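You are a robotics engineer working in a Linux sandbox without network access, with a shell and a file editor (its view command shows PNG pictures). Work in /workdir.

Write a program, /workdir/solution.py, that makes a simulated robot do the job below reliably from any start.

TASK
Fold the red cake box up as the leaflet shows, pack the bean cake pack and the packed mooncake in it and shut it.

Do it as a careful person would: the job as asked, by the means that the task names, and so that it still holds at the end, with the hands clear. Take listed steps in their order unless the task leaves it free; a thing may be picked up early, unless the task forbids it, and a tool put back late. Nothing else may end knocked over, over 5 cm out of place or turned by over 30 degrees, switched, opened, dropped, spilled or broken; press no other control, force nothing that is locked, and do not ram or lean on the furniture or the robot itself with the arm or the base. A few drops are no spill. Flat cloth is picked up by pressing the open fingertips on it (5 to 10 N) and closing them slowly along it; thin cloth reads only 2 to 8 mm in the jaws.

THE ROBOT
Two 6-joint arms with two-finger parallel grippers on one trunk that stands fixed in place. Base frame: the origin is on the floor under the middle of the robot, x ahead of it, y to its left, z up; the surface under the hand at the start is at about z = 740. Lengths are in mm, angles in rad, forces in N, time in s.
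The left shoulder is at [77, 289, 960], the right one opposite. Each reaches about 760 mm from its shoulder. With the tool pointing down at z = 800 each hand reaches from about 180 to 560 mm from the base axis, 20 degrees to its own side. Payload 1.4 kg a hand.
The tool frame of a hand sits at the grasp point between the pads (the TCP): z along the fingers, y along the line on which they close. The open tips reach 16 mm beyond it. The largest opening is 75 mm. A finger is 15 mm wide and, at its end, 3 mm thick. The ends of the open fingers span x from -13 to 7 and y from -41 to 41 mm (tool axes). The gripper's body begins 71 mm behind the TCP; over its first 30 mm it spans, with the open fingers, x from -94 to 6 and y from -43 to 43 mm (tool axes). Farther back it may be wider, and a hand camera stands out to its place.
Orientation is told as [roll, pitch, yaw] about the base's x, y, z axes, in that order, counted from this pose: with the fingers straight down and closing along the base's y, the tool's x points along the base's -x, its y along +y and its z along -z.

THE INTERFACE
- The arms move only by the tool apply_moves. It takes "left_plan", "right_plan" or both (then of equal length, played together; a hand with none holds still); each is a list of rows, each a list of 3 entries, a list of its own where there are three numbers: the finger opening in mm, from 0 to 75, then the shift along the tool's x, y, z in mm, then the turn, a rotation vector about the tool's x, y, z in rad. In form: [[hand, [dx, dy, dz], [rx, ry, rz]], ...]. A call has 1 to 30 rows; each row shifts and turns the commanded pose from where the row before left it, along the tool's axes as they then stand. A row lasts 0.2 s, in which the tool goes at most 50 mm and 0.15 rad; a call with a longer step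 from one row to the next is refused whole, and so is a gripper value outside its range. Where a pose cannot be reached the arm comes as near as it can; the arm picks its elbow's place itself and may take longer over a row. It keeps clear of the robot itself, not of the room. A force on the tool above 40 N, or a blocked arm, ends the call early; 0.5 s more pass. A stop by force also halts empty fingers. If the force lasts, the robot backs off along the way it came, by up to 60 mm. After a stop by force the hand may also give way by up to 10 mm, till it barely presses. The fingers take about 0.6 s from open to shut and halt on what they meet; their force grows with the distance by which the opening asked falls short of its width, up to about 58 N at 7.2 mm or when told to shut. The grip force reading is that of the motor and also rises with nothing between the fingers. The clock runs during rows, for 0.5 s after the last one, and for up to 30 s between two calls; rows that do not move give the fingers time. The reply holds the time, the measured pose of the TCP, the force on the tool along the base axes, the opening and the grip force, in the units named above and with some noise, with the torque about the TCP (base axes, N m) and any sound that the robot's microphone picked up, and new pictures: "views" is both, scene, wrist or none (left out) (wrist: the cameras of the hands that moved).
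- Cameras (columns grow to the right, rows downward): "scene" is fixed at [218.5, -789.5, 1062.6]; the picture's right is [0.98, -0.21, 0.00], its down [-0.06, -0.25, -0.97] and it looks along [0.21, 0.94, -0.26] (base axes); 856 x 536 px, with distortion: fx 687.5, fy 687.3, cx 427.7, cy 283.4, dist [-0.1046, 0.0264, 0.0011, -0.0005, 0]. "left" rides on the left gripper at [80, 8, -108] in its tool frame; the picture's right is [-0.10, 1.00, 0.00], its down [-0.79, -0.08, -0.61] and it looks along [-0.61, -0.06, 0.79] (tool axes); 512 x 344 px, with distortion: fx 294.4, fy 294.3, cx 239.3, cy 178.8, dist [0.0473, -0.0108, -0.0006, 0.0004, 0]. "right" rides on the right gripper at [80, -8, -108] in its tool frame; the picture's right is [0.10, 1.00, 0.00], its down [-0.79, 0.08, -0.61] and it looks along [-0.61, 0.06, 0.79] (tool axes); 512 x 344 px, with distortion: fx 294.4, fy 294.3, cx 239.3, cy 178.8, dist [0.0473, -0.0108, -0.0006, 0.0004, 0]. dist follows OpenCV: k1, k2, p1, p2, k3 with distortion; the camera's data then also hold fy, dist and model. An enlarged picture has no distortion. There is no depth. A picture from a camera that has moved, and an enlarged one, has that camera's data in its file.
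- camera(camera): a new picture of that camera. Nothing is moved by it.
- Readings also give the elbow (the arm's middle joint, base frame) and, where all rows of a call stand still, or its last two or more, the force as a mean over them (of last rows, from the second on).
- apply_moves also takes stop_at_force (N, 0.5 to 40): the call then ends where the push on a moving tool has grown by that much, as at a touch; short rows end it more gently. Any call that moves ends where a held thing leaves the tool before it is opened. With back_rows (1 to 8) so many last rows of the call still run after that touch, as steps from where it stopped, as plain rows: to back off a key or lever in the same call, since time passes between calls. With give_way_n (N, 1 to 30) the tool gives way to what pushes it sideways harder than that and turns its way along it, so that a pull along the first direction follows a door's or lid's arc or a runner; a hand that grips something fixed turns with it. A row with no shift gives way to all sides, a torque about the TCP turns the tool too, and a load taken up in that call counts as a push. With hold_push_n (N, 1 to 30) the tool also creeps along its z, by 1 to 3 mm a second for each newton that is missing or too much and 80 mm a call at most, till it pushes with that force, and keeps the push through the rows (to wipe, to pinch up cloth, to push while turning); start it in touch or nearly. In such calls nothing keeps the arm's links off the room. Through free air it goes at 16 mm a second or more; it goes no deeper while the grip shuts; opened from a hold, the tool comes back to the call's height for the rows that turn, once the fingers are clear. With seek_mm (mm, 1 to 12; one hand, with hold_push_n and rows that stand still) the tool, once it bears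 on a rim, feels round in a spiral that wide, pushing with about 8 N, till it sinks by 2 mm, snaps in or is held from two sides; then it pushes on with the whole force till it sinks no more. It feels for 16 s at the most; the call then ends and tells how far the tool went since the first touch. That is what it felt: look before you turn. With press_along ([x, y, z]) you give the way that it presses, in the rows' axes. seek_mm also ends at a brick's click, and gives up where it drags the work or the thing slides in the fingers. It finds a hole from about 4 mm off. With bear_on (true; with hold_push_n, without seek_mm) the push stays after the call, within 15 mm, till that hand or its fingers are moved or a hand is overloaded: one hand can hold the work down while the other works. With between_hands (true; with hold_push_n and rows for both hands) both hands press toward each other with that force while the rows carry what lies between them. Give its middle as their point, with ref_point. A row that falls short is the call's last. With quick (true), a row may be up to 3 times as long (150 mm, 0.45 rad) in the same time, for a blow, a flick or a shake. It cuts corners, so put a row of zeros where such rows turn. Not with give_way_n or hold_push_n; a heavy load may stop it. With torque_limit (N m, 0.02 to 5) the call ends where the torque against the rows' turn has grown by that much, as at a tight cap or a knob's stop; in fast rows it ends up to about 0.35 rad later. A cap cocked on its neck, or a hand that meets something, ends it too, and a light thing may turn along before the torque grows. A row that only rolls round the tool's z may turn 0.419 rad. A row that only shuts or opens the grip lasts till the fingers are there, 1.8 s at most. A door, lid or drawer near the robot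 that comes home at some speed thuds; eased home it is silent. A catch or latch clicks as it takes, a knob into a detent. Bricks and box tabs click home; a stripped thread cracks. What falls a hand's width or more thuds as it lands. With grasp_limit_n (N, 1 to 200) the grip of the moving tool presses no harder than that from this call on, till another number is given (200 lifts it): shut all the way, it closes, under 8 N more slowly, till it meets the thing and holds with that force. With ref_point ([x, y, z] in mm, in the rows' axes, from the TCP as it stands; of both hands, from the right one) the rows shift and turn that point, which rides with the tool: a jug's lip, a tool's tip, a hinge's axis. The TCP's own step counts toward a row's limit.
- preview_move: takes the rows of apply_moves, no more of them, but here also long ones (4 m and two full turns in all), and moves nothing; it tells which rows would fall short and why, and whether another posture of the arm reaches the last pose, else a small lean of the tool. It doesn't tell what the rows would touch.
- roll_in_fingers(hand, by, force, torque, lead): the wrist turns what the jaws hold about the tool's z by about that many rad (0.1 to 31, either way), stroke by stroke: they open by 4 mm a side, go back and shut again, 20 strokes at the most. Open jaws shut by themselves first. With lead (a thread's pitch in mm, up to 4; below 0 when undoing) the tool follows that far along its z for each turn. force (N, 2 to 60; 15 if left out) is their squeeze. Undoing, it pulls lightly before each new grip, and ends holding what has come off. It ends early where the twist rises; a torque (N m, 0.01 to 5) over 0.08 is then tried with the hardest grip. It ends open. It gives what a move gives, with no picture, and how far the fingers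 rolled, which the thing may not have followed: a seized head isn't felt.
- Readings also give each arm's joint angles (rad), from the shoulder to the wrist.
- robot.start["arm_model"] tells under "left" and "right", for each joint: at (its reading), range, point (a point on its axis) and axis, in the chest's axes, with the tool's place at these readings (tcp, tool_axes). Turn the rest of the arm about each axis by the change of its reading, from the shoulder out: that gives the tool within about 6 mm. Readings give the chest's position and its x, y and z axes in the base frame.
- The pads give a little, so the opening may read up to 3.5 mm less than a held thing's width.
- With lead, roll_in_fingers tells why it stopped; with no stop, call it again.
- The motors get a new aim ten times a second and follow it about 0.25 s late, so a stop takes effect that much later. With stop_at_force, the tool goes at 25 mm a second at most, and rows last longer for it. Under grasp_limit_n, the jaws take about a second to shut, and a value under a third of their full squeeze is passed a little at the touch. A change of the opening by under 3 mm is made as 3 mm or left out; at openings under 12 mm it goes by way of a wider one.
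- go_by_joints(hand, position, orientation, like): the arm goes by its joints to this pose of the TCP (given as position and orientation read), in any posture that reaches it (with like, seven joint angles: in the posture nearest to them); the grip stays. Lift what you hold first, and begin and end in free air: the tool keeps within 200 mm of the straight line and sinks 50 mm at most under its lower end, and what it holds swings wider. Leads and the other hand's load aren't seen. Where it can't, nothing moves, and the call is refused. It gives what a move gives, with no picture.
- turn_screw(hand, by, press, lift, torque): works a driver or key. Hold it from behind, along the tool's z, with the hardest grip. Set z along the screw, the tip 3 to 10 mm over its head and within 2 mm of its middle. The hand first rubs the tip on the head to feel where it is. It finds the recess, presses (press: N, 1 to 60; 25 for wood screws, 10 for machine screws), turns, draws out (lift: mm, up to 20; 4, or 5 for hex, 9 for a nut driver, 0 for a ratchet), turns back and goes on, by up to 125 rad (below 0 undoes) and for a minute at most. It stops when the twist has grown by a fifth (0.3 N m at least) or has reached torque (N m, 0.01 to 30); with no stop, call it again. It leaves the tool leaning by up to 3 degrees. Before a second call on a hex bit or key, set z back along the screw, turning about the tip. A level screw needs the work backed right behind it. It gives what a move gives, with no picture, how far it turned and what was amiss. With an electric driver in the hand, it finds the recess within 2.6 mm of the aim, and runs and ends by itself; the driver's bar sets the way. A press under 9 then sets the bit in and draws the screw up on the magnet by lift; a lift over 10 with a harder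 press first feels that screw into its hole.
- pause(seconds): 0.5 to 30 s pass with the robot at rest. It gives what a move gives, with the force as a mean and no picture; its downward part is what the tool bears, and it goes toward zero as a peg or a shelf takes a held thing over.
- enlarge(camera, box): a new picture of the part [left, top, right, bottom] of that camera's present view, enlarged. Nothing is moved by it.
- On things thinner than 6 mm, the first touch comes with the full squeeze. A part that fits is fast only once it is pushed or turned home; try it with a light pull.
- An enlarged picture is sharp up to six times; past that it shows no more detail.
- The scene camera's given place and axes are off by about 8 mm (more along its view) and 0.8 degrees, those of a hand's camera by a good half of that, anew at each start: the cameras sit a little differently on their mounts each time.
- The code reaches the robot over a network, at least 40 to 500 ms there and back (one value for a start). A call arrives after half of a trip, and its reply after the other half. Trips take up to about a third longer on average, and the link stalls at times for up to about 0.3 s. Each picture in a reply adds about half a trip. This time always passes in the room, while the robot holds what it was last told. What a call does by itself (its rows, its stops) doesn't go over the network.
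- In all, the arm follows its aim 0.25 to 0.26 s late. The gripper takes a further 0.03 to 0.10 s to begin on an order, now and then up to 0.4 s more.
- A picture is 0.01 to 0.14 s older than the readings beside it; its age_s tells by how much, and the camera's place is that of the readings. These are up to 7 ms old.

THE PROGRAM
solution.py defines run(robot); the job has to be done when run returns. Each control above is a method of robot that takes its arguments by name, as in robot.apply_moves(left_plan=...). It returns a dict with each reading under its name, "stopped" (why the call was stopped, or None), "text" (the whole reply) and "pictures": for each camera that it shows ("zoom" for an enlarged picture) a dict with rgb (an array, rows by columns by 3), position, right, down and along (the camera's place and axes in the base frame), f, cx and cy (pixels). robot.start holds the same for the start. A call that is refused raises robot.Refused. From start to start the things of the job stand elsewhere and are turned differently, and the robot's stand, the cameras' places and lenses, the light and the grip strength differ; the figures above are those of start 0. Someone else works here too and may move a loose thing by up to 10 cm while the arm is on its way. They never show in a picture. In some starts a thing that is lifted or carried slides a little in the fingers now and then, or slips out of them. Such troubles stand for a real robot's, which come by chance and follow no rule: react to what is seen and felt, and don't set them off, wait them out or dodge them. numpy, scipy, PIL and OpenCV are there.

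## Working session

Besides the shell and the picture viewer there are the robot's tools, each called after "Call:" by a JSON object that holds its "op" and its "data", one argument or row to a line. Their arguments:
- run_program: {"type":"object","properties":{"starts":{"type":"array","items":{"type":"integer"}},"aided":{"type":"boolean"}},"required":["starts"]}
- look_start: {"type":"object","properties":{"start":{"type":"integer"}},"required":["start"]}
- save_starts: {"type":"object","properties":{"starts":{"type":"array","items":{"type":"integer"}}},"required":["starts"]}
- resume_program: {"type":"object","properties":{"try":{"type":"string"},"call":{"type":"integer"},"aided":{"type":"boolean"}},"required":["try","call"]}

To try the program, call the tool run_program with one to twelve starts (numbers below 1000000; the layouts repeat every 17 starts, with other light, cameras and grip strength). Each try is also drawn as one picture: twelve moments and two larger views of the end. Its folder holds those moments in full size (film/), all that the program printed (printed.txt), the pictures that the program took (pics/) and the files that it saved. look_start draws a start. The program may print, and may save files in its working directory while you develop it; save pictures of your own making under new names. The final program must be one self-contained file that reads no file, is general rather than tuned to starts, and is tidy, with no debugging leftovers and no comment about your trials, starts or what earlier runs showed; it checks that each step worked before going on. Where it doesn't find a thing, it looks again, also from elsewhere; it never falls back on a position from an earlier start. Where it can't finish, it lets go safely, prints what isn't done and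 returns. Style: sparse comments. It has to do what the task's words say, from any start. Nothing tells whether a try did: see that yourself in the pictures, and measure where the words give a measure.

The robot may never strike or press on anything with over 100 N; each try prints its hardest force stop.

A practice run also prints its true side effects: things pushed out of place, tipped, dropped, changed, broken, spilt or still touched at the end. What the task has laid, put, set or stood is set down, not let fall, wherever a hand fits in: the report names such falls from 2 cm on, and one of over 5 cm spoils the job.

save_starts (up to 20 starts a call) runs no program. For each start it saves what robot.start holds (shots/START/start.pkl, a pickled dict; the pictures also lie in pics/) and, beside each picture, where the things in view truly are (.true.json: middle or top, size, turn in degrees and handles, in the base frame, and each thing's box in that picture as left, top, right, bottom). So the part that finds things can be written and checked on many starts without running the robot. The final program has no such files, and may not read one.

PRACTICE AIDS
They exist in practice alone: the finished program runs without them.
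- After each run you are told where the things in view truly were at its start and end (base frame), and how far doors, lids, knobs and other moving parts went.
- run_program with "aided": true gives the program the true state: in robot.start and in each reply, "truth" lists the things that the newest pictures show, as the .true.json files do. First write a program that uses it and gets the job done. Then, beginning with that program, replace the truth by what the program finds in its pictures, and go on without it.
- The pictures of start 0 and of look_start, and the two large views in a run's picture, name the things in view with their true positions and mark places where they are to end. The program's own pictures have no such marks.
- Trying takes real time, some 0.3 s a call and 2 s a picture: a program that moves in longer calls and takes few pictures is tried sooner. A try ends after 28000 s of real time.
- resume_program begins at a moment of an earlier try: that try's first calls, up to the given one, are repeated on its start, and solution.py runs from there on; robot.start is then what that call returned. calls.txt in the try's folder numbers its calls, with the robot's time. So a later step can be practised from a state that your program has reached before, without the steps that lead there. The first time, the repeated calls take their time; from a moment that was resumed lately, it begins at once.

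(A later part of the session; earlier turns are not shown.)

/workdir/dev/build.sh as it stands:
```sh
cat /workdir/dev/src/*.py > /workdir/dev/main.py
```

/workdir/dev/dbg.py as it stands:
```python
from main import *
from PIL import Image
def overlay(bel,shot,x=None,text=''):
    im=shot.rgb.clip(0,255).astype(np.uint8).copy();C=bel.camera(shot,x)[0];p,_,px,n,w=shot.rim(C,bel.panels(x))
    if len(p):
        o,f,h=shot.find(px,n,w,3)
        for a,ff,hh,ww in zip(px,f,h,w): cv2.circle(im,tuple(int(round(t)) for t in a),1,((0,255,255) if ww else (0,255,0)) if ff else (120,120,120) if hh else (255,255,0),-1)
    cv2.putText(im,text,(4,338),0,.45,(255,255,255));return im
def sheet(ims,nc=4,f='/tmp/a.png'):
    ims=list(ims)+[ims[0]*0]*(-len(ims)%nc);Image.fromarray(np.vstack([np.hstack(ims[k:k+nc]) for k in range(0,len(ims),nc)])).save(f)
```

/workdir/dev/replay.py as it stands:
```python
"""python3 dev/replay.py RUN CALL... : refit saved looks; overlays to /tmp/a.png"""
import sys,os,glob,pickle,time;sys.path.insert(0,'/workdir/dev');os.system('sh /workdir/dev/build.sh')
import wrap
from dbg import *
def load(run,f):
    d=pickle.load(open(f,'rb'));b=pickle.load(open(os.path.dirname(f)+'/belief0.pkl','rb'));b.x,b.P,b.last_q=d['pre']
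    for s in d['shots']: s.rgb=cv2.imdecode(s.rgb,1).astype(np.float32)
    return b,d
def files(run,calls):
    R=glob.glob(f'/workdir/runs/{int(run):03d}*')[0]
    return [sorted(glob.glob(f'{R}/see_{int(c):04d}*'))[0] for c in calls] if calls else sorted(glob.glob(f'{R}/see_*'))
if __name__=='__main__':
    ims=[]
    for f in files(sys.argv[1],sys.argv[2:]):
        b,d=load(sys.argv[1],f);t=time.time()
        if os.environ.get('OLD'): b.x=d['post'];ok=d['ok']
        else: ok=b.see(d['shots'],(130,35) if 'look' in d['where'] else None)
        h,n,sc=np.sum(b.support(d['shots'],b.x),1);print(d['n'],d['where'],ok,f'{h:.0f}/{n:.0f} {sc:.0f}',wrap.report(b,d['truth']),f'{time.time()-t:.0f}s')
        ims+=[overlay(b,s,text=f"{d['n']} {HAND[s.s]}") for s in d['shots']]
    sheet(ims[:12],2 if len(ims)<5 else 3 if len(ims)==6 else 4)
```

```bash
cd /workdir; cd runs/084_start1; cut -c1-260 log.txt | sed -e 's/ lr  / /; s/>look//; s/rout:90 rtop:9[0-9] rinn:[89][0-9]/R/; s/lout:90 ltop:9[0-9] linn:[89][0-9]/L/; s/[lr][fb]e:90~*[0-9]*?* //g' | cut -c1-200
```

```text
169 carry_box>hold_box 438/485 [376 114  -0] d[  1 -10  -1] front:88 back:87 lfe:-21 lbe:-22 lwin:23 rfe:-21 rbe:-21? 1s
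173 carry_box 436/479 [398 115  -0] d[ 2 -9 -1] front:88 back:86 lfe:-21 lbe:-22 lwin:23 rfe:-21 rbe:-21? 0s
179 fold_ear 354/412 [396 117  -0] d[ 0 -7 -1] front:89 back:76 lfe:-21 lbe:-22 lwin:23 rfe:-21 rbe:90(86) 3s
185 fold_ear 361/399 [397 116  -0] d[ 1 -9 -1] front:89 back:75 lfe:-21 lbe:-22 lwin:23 rbe:90(86) 3s
188 bend_side>lift_edge>glance r  73/121 [396 117  -0] d[ 0 -8 -1] front:90 back:75 lfe:-21 lbe:-22 lwin:23? rbe:90(86) 0s
195 bend_side 361/399 [397 118  -0] d[-0 -7 -1] front:90 back:75 lfe:-21 lbe:-22 lwin:23 rfe:91~2 rbe:89(86) rinn:22~4? 1s
198 bend_side 325/350 [397 118  -0] d[-0 -7 -1] front:90 back:75 lfe:-21 lbe:-22 lwin:23 rfe:91 rbe:89(86) rinn:22~3? 0s
201 bend_side 375/423 [397 117  -0] d[-0 -8 -1] front:90 back:75 lfe:-20 lbe:-22 lwin:23 rfe:91 rbe:89(86) rinn:21~3(15) 0s
204 bend_side 321/361 [397 118  -0] d[-0 -7 -1] front:90 back:75 lfe:-20 lbe:-22 lwin:23? rfe:91 rbe:89(86) rtop:1~3(7) rinn:21~3(15) 0s
211 nudge_back 401/436 [397 118  -0] d[-0 -7 -1] front:90 back:90 lfe:-20 lbe:-22 lwin:23 rfe:91 rbe:89(86) rinn:21~3? 1s
218    !! roll_side None stopped in row 6 (right hand): the held thing left the tool; the commanded pose is now the measured one []
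222    !! roll_side click, click None []
231 roll_side 385/441 [400 117  -0] d[ 2 -8 -1] front:90 back:88 lfe:-23~2 lbe:-22 lwin:23 rout:90 rtop:90(93) rinn:90(86) 3s
238 hold_box 400/504 [398 116  -0] d[-2 -9 -1] front:90 back:88 lfe:-22 lbe:-22? lwin:23 rout:89 rtop:90(93) rinn:98~2(86) 3s
244 flatten_wing 404/513 [398 116  -0] d[-3 -9 -0] front:90 back:88 lid:-3 lfe:-22 lbe:-22? lwin:-6 rout:89 rtop:90(93) rinn:98~2(86) 2s
250 fold_ear 399/483 [398 114  -1] d[ -3 -11  -1] front:90 back:89 lid:-3 lfe:-21 lbe:83(80) lwin:-5? rout:89 rtop:90(93) rinn:98~2(86) 4s
256 fold_ear 427/517 [399 115  -0] d[ -1 -10  -1] front:90 back:89 lid:-3 lfe:92~2(89) lbe:83(80) lwin:-5? rout:89 rtop:90(93) rinn:98~2(86) 3s
259 bend_side>lift_edge>glance l  71/85 [399 114  -0] d[ -1 -11  -1] front:90 back:89 lid:-3? lfe:92~2 lbe:83(80) lwin:-5? rout:89 rtop:90(93) rinn:98~2(86) 0s
266 bend_side 424/513 [399 113  -0] d[ -2 -12  -1] front:90 back:88 lid:-3 lfe:92 lbe:83(80) lwin:-5? linn:23~4? rout:89 rtop:90(93) rinn:98~2(86) 1s
269 bend_side 409/497 [399 114  -0] d[ -2 -11  -1] front:90 back:89 lid:-3 lfe:92 lbe:83(80) lwin:-5 linn:21~3? rout:89 rtop:90(93) rinn:98~2(86) 0s
272 bend_side 330/427 [400 114  -0] d[ -1 -11  -1] front:90 back:88 lid:-3 lfe:92 lbe:83(80) lwin:-5 linn:21~3? rout:89 rtop:89(93) rinn:98~2(86) 0s
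275 bend_side 354/426 [400 114  -0] d[ -1 -11  -1] front:90 back:88 lid:-3? lfe:91 lbe:83? lwin:-5 ltop:2~3(13) linn:21~3(9) rout:89 rtop:89(93) rinn:98(86) 0s
283    !! roll_side click, click stopped in row 6 (left hand): the held thing left the tool; the commanded pose is now the measured one []
296 roll_side 402/514 [401 116  -0] d[ -0 -10  -1] front:89 back:89 lid:-2 lwin:-5? lout:92? ltop:90 linn:90~2 rout:89 rtop:89(93) rinn:98(86) 1s
300 carry_box 396/520 [400  64   1] d[-2 -8 -1] front:89 back:89 lid:-2 lwin:-5? lout:92? ltop:90 linn:90~2 rout:89 rtop:89(93) rinn:98(86) 0s
308 fold_wing>hold_box 733/925 [433   0   0] d[-3 -8 -1] front:90 back:89? lfe:89 lbe:89? lwin:-5 lout:92? ltop:90~2 linn:90~2? rout:89 rtop:89(93) rinn:99(86) 3s
314 fold_wing>hold_box 419/563 [432  -2   0] d[ -3 -10  -1] tilt1 front:90 back:89 lfe:89 lbe:73~5(90) lwin:-5 lout:92(90) ltop:90 linn:101~3(89) rout:89? rtop:89(93) rinn:99(86) 4s
321 fold_wing 468/632 [433  -1   1] d[ -5 -10  -2] front:90 back:89 lfe:89 lbe:71~4(90) lwin:-5 lout:92(90) ltop:90 linn:101~2(89) rwin:86? rout:89? rtop:88(93) rinn:100(87) 4s
329 fold_wing>hold_box 726/929 [445  67   7] d[ -3 -10  -1] front:90 back:89? lfe:88 lbe:84(90) lwin:-5 lout:92(90) ltop:90 linn:96~2(89) rwin:86(80) rout:89? rtop:89(92) rinn:100? 6s
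335 fold_wing>hold_box 412/539 [444  65   7] d[ -3 -11  -1] front:90 back:89 lfe:87 lbe:85? lwin:-5? lout:92? ltop:90 linn:96~2(89) rwin:86(80) rout:89 rtop:89(92) rinn:100(87) 2s
342 fold_wing 467/614 [444  65   6] d[-5 -9 -1] front:90 back:89 lfe:87 lbe:85? lwin:87? lout:92? ltop:90 linn:96~2(89) rwin:86(80) rout:89 rtop:88(92) rinn:100(87) 3s
351 fold_tuck 761/954 [446  59   6] d[-4 -8 -1] front:90? back:89? tuck:45 lfe:87(90) lbe:85? lwin:87(82) lout:92(90) ltop:90 linn:96~2(89) rwin:85(80) rout:90 rtop:88(92) rinn:100(87) 3s
359 close_lid lr NO 69/977 [446  59   6] d[65 -2 -4] front:90? back:89? lid:85~25(11) tuck:90~4(66) lfe:87? lbe:85(90) lwin:90~3(82) lout:92(90) ltop:90 linn:96~2(89) rwin:90~3(81) rout:90 rtop:88(92)
362 close_lid 649/886 [382  52   9] d[ 1 -9 -1] front:87? back:88? lid:119(11) tuck:89~3(66) lfe:87? lbe:85(90) lwin:91(82) lout:92(90) ltop:90~2 linn:96~2(89) rwin:91(81) rout:90 rtop:88~8(92) rinn:9
```

View /workdir/runs/084_start1/film.png

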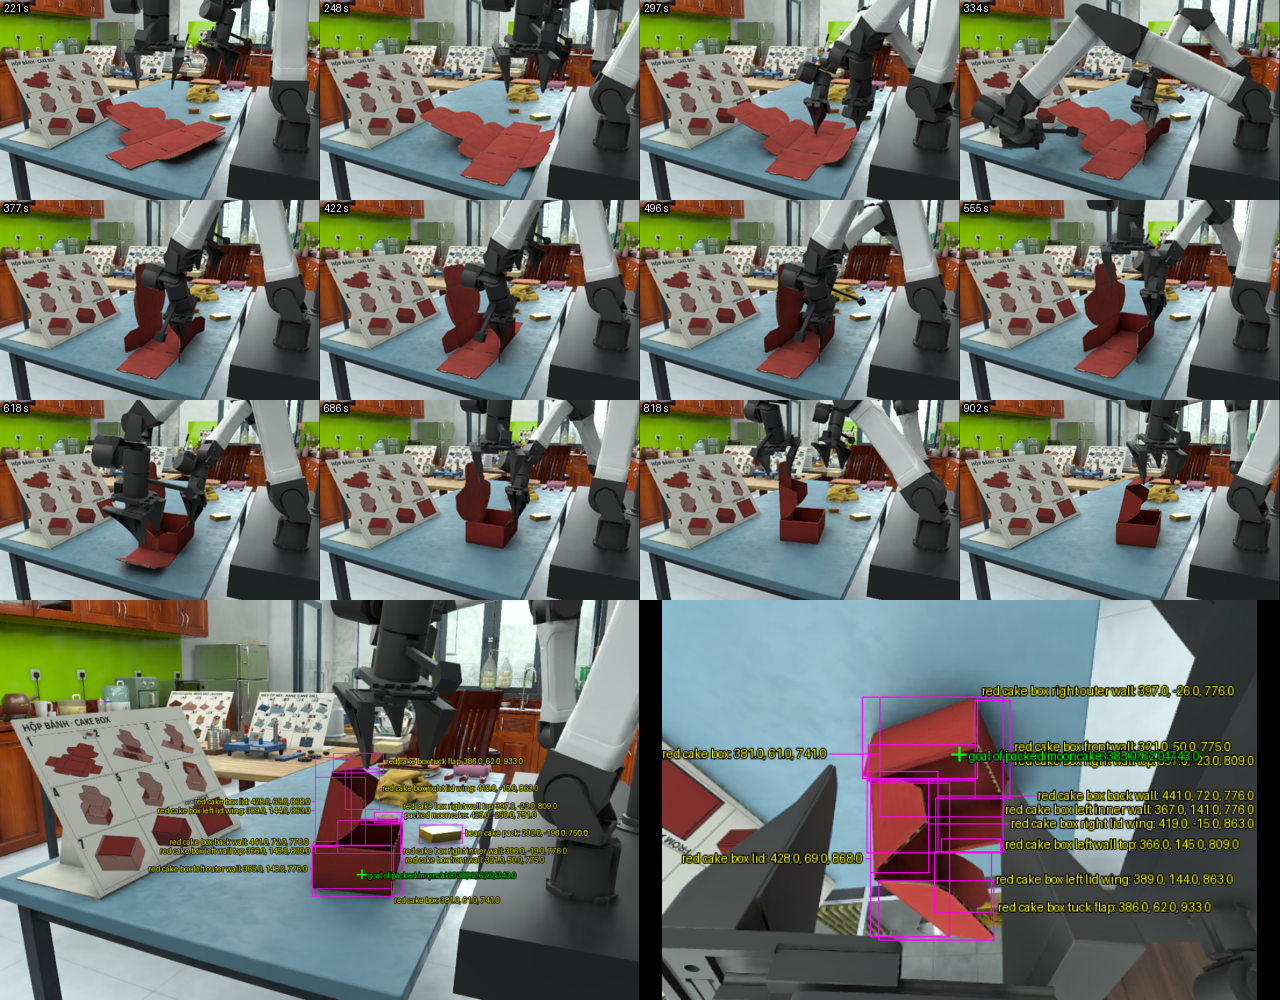

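```bash
cd /workdir/runs/084_start1; awk '$1>=297 && $1<=356' moves.txt | cut -c1-170; cd /workdir;  OLD=1 python3 dev/replay.py 84 300 321 342 351 | cut -c1-30
```

```text
297 carry_box r[-60. -99.  41.] w[ -62. -100.   39.] F[-0.9 -3.  -8.8] o2.4 l[-73. 128. 215.] w[-73. 129. 213.] F[-0.2 -0.   0.3] o75.1
298 carry_box>look l[-69. 189. 215.] w[-70. 187. 213.] F[0.3 0.7 0.5] o75.1
301 fold_wing>hold_box>let_go r[ -71. -190.  213.] w[ -70. -188.  214.] F[ 0.4  0.4 -0.5] o74.8
302 fold_wing>hold_box l[-24.  30.  68.] w[-62.  46.  38.] F[  2.7  -3.6 -12.9] o50.0
303 fold_wing>hold_box>grip l[-57.  44.  36.] w[-62.  46.  38.] F[-0.1 -0.3 -1. ] o0.0
304 fold_wing>hold_box l[-78.  63.  17.] w[-62.  46.  37.] F[ 0.9  0.5 -0.1] o0.0
305 fold_wing>hold_box>let_go l[-69. 187. 216.] w[-70. 187. 213.] F[ 1.9 -1.3  1.3] o74.8
306 fold_wing>hold_box>look l[-69. 188. 216.] w[-70. 187. 213.] F[-1.1 -0.7  0.3] o74.8 r[ -71. -189.  212.] w[ -70. -187.  213.] F[ 0.8 -0.   0.6] o74.8
309 fold_wing>hold_box l[-61.  47.  38.] w[-62.  46.  38.] F[ 0.3 -0.9 -0.5] o49.6
310 fold_wing>hold_box>grip l[-61.  47.  38.] w[-62.  46.  38.] F[ 0.3 -1.7 -3.7] o2.0
311 fold_wing>hold_box l[-60.  48.  38.] w[-62.  46.  37.] F[ -0.5  -2.4 -11.6] o2.0
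312 fold_wing>hold_box>look r[ -72. -191.  213.] w[ -70. -187.  213.] F[ 0.1 -0.2  0.9] o74.8
315 fold_wing r[  91. -116.  126.] w[  93. -113.  125.] F[ 2.4  0.4 -1.7] o0.0
316 fold_wing r[ 68. -50. 131.] w[ 64. -43. 127.] F[ 3.1  1.7 -1.4] o0.0 l[-61.  48.  38.] w[-62.  48.  37.] F[  1.6  -2.1 -12.2] o2.0
317 fold_wing r[ 83. -47. 129.] w[ 78. -40. 122.] F[ 4.8  0.5 -0.7] o0.0 l[-61.  48.  38.] w[-62.  48.  37.] F[ -1.4   0.1 -11.8] o2.0
318 fold_wing r[  -3. -203.  150.] w[  -0. -200.  151.] F[ 3.  -0.9  0.4] o0.0
319 fold_wing>look r[ -71. -189.  215.] w[ -70. -187.  213.] F[-1.1  0.5 -0.5] o75.1
322 fold_wing>hold_box>let_go l[-70. 187. 212.] w[-69. 187. 214.] F[ 2.1 -0.1  1.8] o75.1
323 fold_wing>hold_box r[-38. -35.  66.] w[-61. -46.  38.] F[  4.7   5.4 -13. ] o49.6
324 fold_wing>hold_box>grip r[-57. -46.  39.] w[-61. -46.  38.] F[-0.1  0.9 -0.9] o0.0
325 fold_wing>hold_box r[-83. -70.  12.] w[-62. -46.  37.] F[ 1.2  1.2 -1.2] o0.0
326 fold_wing>hold_box>let_go r[ -70. -188.  216.] w[ -70. -188.  214.] F[ 0.1 -0.2 -0.3] o75.1
327 fold_wing>hold_box>look l[-69. 187. 214.] w[-70. 187. 213.] F[-0.2  0.2 -0.7] o75.1 r[ -70. -189.  216.] w[ -70. -187.  213.] F[1.2 0.5 0.8] o75.1
330 fold_wing>hold_box r[-62. -47.  38.] w[-61. -46.  38.] F[ 0.8 -0.  -2.2] o50.0
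331 fold_wing>hold_box>grip r[-61. -48.  38.] w[-61. -46.  38.] F[ 1.2  1.7 -4. ] o2.0
332 fold_wing>hold_box r[-61. -49.  38.] w[-62. -46.  37.] F[  0.9   0.8 -12. ] o2.0
333 fold_wing>hold_box>look l[-68. 188. 214.] w[-70. 187. 213.] F[-3.4  1.3 -1.6] o75.1
336 fold_wing l[ 98. 119. 124.] w[ 92. 113. 125.] F[-0.7 -2.2 -0.8] o0.0
337 fold_wing l[ 69.  46. 132.] w[ 63.  43. 127.] F[ 3.1 -1.6 -1.5] o0.0 r[-62. -46.  38.] w[-60. -44.  37.] F[ -0.1   0.5 -10.4] o2.0
338 fold_wing l[ 85.  43. 129.] w[ 77.  40. 122.] F[ 3.8 -0.2 -0.3] o0.0 r[-62. -45.  39.] w[-60. -44.  37.] F[ -0.9  -0.2 -11.6] o2.0
339 fold_wing l[  3. 199. 149.] w[  1. 200. 150.] F[ 0.1 -0.6 -0.1] o0.0
340 fold_wing>look l[-67. 188. 215.] w[-70. 187. 213.] F[-3.   0.2 -0.7] o75.1
343 fold_tuck>let_go r[ -72. -190.  215.] w[ -70. -188.  214.] F[-0.4  0.3 -0.2] o74.8
344 fold_tuck l[ 67.  36. 210.] w[ 67.  36. 212.] F[-2.2  1.  -0.4] o70.0
345 fold_tuck>grip l[ 67.  34. 210.] w[ 67.  36. 212.] F[-2.1  0.9  0.3] o2.0
346 fold_tuck l[ 49.  36. 185.] w[ 49.  36. 189.] F[ 1.8 -1.8 -3.8] o2.0
347 fold_tuck l[ 47.  41. 202.] w[ 47.  36. 206.] F[ 1.2 -0.1 -0.7] o2.0
348 fold_tuck l[-37. 172. 280.] w[-39. 170. 280.] F[-0.1  0.8 -0.5] o30.3
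349 fold_tuck>look l[-65. 188. 215.] w[-70. 187. 213.] F[-1.7  0.6 -0.8] o75.1 r[ -72. -188.  215.] w[ -70. -187.  213.] F[ 1.7  0.2 -0.1] o74.8
352 close_lid l[ 72.  22. 233.] w[ 73.  21. 230.] F[-1.4  2.1 -1. ] o75.1
354 close_lid l[-33.  15. 106.] w[-60.  20.  76.] F[  0.7  -1.5 -15.4] o75.1
355 close_lid l[-26.  17. 104.] w[-60.  20.  73.] F[  1.9  -3.8 -19.8] o75.1
356 close_lid l[-57.  23. 150.] w[-60.  19. 153.] F[1.  0.1 1.1] o75.1
300 carry_box>look True 401/52
321 fold_wing>look True 469/63
342 fold_wing>look True 470/61
351 fold_tuck>look True 761/95
```

View /tmp/a.png

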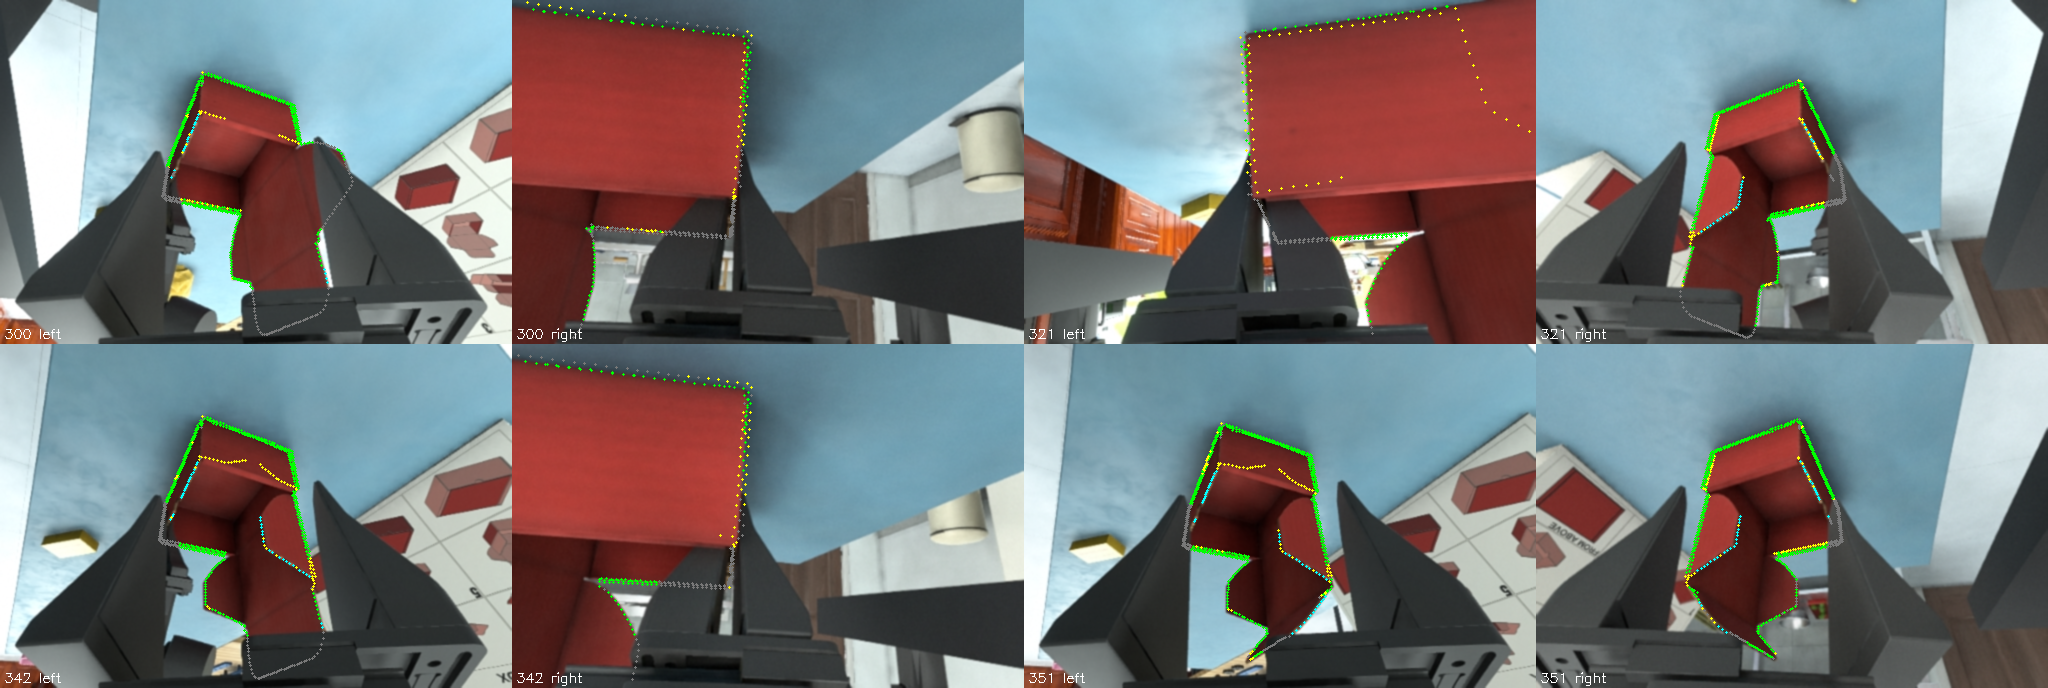

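```bash
cd /workdir; ls; wc -l dev/src/*.py dev/*.py
```

```text
dev
pics
runs
shots
solution.py
start0
   225 dev/src/a_geom.py
   429 dev/src/b_see.py
   198 dev/src/c_move.py
   388 dev/src/d_fold.py
    89 dev/src/f_shut.py
     5 dev/src/g_run.py
    27 dev/base0.py
    37 dev/base1.py
   121 dev/base2.py
    56 dev/boxm.py
    18 dev/cam0.py
     8 dev/crop.py
    10 dev/dbg.py
    20 dev/exp_lid.py
    22 dev/exp_lift.py
    11 dev/exp_main.py
    53 dev/fit_outline.py
    56 dev/kin.py
  1334 dev/main.py
     6 dev/mk.py
    75 dev/mock.py
    61 dev/mock2.py
    48 dev/orient.py
    20 dev/replay.py
    13 dev/sheet.py
   238 dev/steps.py
   238 dev/steps_078.py
    89 dev/steps_old.py
    58 dev/vis0.py
    68 dev/wrap.py
  4021 total
```

```bash
cd /workdir; cat dev/src/a_geom.py
```

```text
"""Folds the cake box, packs the bean cake pack and the mooncake in it and shuts it.

Poses are those of the fingertips in the box's frame: u from front wall to lid, v to the left, z up from the table.
Lengths are in mm, forces in N and, outside the kinematics, angles in degrees.
"""
import copy
import re
from collections import namedtuple
from contextlib import suppress
from typing import NamedTuple

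import cv2
import numpy as np
from scipy.optimize import lsq_linear
from scipy.spatial.transform import Rotation

LEFT, RIGHT = 1, -1
HAND = {LEFT: 'left', RIGHT: 'right'}
TABLE = 740.0
UP = np.array([0, 0, 1.0])
DEG = np.pi / 180
FINGERS_DOWN = np.diag([-1.0, 1, -1])


class Trouble(Exception):
    pass


def frame(rotation=np.eye(3), origin=(0, 0, 0)):
    M = np.eye(4)
    M[:3, :3], M[:3, 3] = rotation, origin
    return M


def inv(M):
    return frame(M[:3, :3].T, -M[:3, :3].T @ M[:3, 3])


def apply(M, points):
    return np.asarray(points, float) @ M[:3, :3].T + M[:3, 3]


def turn(vector):
    return cv2.Rodrigues(np.asarray(vector, float))[0]


def turn_of(R):
    return Rotation.from_matrix(R).as_rotvec()


def cos_sin(angle):
    return np.cos(angle * DEG), np.sin(angle * DEG)


def flat(x, y, yaw, z=TABLE):
    return frame(turn(yaw * DEG * UP), [x, y, z])


def xy_yaw(M):
    return np.array([M[0, 3], M[1, 3], np.arctan2(M[1, 0], M[0, 0]) / DEG])


def pose(u, v, z, yaw=0, pitch=0, roll=0):
    return frame(Rotation.from_euler('xyz', [roll, pitch, yaw], degrees=True).as_matrix() @ FINGERS_DOWN, [u, v, z])


def sided(s, u, v, z, yaw=0, pitch=0, roll=0):
    """A pose of the left hand, mirrored for the right one."""
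    return pose(u, s * v, z, s * yaw, pitch, s * roll)


def rolled(s, place, roll, pitch):
    """The pads stay parallel to the box's sides while the wrist leans outward."""
    return frame(turn([-s * roll * DEG, 0, 0]), place) @ pose(0, 0, 0, 0, pitch)


def leaning(s, u, v, z, lean=30, yaw=-90):
    return sided(s, u, v, z, yaw, -lean)


def shift(M, u=0, v=0, z=0):
    return frame(origin=[u, v, z]) @ M


def between(A, B, t):
    return frame(A[:3, :3] @ turn(t * turn_of(A[:3, :3].T @ B[:3, :3])), A[:3, 3] + t * (B[:3, 3] - A[:3, 3]))


def lookup(x, xs, rows):
    return [np.interp(x, xs, column) for column in np.array(rows, float).T]


def hinges(points, axes):
    """Twists (velocity at the origin, spin) of turns about these axes, as columns."""
    axes = np.atleast_2d(axes)
    return np.vstack([np.cross(points, axes).T, axes.T])


def slides(axes):
    return np.vstack([np.transpose(axes), np.zeros((3, len(axes)))])


# ---------------------------------------------------------------- the arms

JOINTS = [0, 1, 3, 4, 5, 6]
TIP = frame(origin=[-1, 0, 16])
STIFFNESS = np.array([80, 80, 80, 10, 10, 10.0])
LAG_UP = np.array([5, 10, 8, 7, 8, 6]) * 1e-3
LAG_DOWN = np.array([5, 16, 6, 10, 7, 7]) * 1e-3


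class Arm:
    def __init__(self, start, s):
        model = start['arm_model'][HAND[s]]
        chest = frame(np.array(start['chest axes']).T, start['chest position'])
        self.zero = np.array(model['at'])[JOINTS]
        self.range = np.array(model['range'])[JOINTS]
        self.points = apply(chest, model['point'])[JOINTS]
        axes = np.array(model['axis'])[JOINTS] @ chest[:3, :3].T
        self.axes = axes / np.linalg.norm(axes, axis=1)[:, None]
        self.home = chest @ frame(Rotation.from_matrix(np.array(model['tool_axes']).T).as_matrix(), model['tcp'])

    def chain(self, q):
        """The tool's pose, and each joint's point and axis."""
        R, p, points, axes = np.eye(3), np.zeros(3), [], []
        for point, axis, angle in zip(self.points, self.axes, q - self.zero):
            points.append(R @ point + p)
            axes.append(R @ axis)
            R = R @ turn(axis * angle)
            p = points[-1] - R @ point
        return frame(R, p) @ self.home, np.array(points), np.array(axes)

    def tool(self, q):
        return self.chain(q)[0]

    def jacobian(self, q, at=TIP):
        M, points, axes = self.chain(q)
        M = M @ at
        return M, hinges(points - M[:3, 3], axes)

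    def give(self, q, force):
        """How far the joints' aims must lead for the fingertips to push with this force."""
        return self.jacobian(q)[1][:3].T @ force / 1000 / STIFFNESS

    def solve(self, goal, q, force):
        """Joints that bring the fingertips to the goal; the orientation yields at the joints' limits."""
        give = self.give(q, force)
        low = self.range[:, 0] + 0.05 - np.minimum(give, 0) + [0, 0, 0.45, 0, 0, 0]
        high = self.range[:, 1] - 0.05 - np.maximum(give, 0)
        q = np.clip(q, low, high)
        for _ in range(40):
            M, J = self.jacobian(q)
            J[3:] *= 30
            error = np.r_[goal[:3, 3] - M[:3, 3], 30 * turn_of(goal[:3, :3] @ M[:3, :3].T)]
            step = np.linalg.solve(J.T @ J + np.eye(6), J.T @ error)
            if (q + step < low).any() or (q + step > high).any():
                step = lsq_linear(np.vstack([J, np.eye(6)]), np.r_[error, np.zeros(6)], (low - q, high - q), method='bvls').x
            size = np.abs(step).max()
            q = q + step * 0.3 / max(size, 0.3)
            if size < 2e-5:
                break
        return q, np.linalg.norm(error[:3]), np.linalg.norm(error[3:]) / 30 / DEG


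# ---------------------------------------------------------------- the box

def rectangle(u0, u1, v0, v1):
    return [(u0, v0), (u1, v0), (u1, v1), (u0, v1)]


class Panel:
    """A convex piece of the blank, creased along a line through `at`, across the direction `out`."""

    def __init__(self, parent, at, out, corners):
        self.parent, self.at, self.axis = parent, np.array([*at, 0.0]), np.array([out[1], -out[0], 0.0])
        p = np.array(corners, float)
        e = np.roll(p, -1, 0) - p
        self.corners = p if np.sum(p[:, 0] * e[:, 1] - p[:, 1] * e[:, 0]) > 0 else p[::-1]
        self.edges = np.roll(self.corners, -1, 0) - self.corners
        self.normals = self.edges[:, ::-1] * [1, -1] / np.linalg.norm(self.edges, axis=1)[:, None]

    def beyond(self, points):
        return (points @ self.normals.T - (self.normals * self.corners).sum(1)).max(1)


def cut_blank():
    ear = np.array([(64.5, 85), (127, 85), (124.5, 115), (111, 140), (67.5, 140), (64.5, 137)])
    wing = np.array([(131, 77), (242.5, 77), (218.2, 133.4), (180, 133.4), (165, 124), (150, 112), (138, 98), (132, 86)])
    tuck = [(249.5, 72), (290, 72), (299.5, 68.7), (306.7, 61.7), (309.5, 52)]
    inner = np.array([(-58.5, 163.1), (58.5, 163.1), (55.5, 227.5), (-55.5, 227.5)])
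    panels = {
        'base': Panel(None, (0, 0), (1, 0), rectangle(-61.5, 61.5, -88.2, 88.2)),
        'front': Panel('base', (-61.5, 0), (-1, 0), rectangle(-129.3, -61.5, -85, 85)),
        'back': Panel('base', (61.5, 0), (1, 0), rectangle(61.5, 129.6, -85, 85)),
        'lid': Panel('back', (129.6, 0), (1, 0), rectangle(129.6, 249.5, -77, 77)),
        'tuck': Panel('lid', (249.5, 0), (1, 0), tuck + [(u, -v) for u, v in tuck[::-1]]),
    }
    for s, side in HAND.items():
        for name, parent, v, corners in (
                (' front ear', 'front', 85, ear * [-1, 1]), (' back ear', 'back', 85, ear), (' wing', 'lid', 77, wing),
                (' outer', 'base', 88.2, rectangle(-62.7, 62.7, 88.2, 156.3)),
                (' top', side + ' outer', 156.3, rectangle(-59, 59, 156.3, 163.1)), (' inner', side + ' top', 163.1, inner)):
            panels[side + name] = Panel(parent, (0, s * v), (0, s), np.array(corners) * [1, s])
    return panels


PANELS = cut_blank()
CREASES = list(PANELS)[1:]


def fold(angles, base=np.eye(4)):
    """For each panel, the map from the flat blank's middle plane to its place."""
    F = {'base': base @ frame(origin=1.5 * UP)}
    for name in CREASES:
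        panel = PANELS[name]
        R = turn(panel.axis * angles.get(name, 0) * DEG)
        F[name] = F[panel.parent] @ frame(R, panel.at - R @ panel.at)
    return F


def spot(angles, name, u, v, w=0):
    """Where a point of the blank, w off its middle plane, stands with the creases at these angles."""
    return apply(fold(angles)[name], [u, v, w])
```

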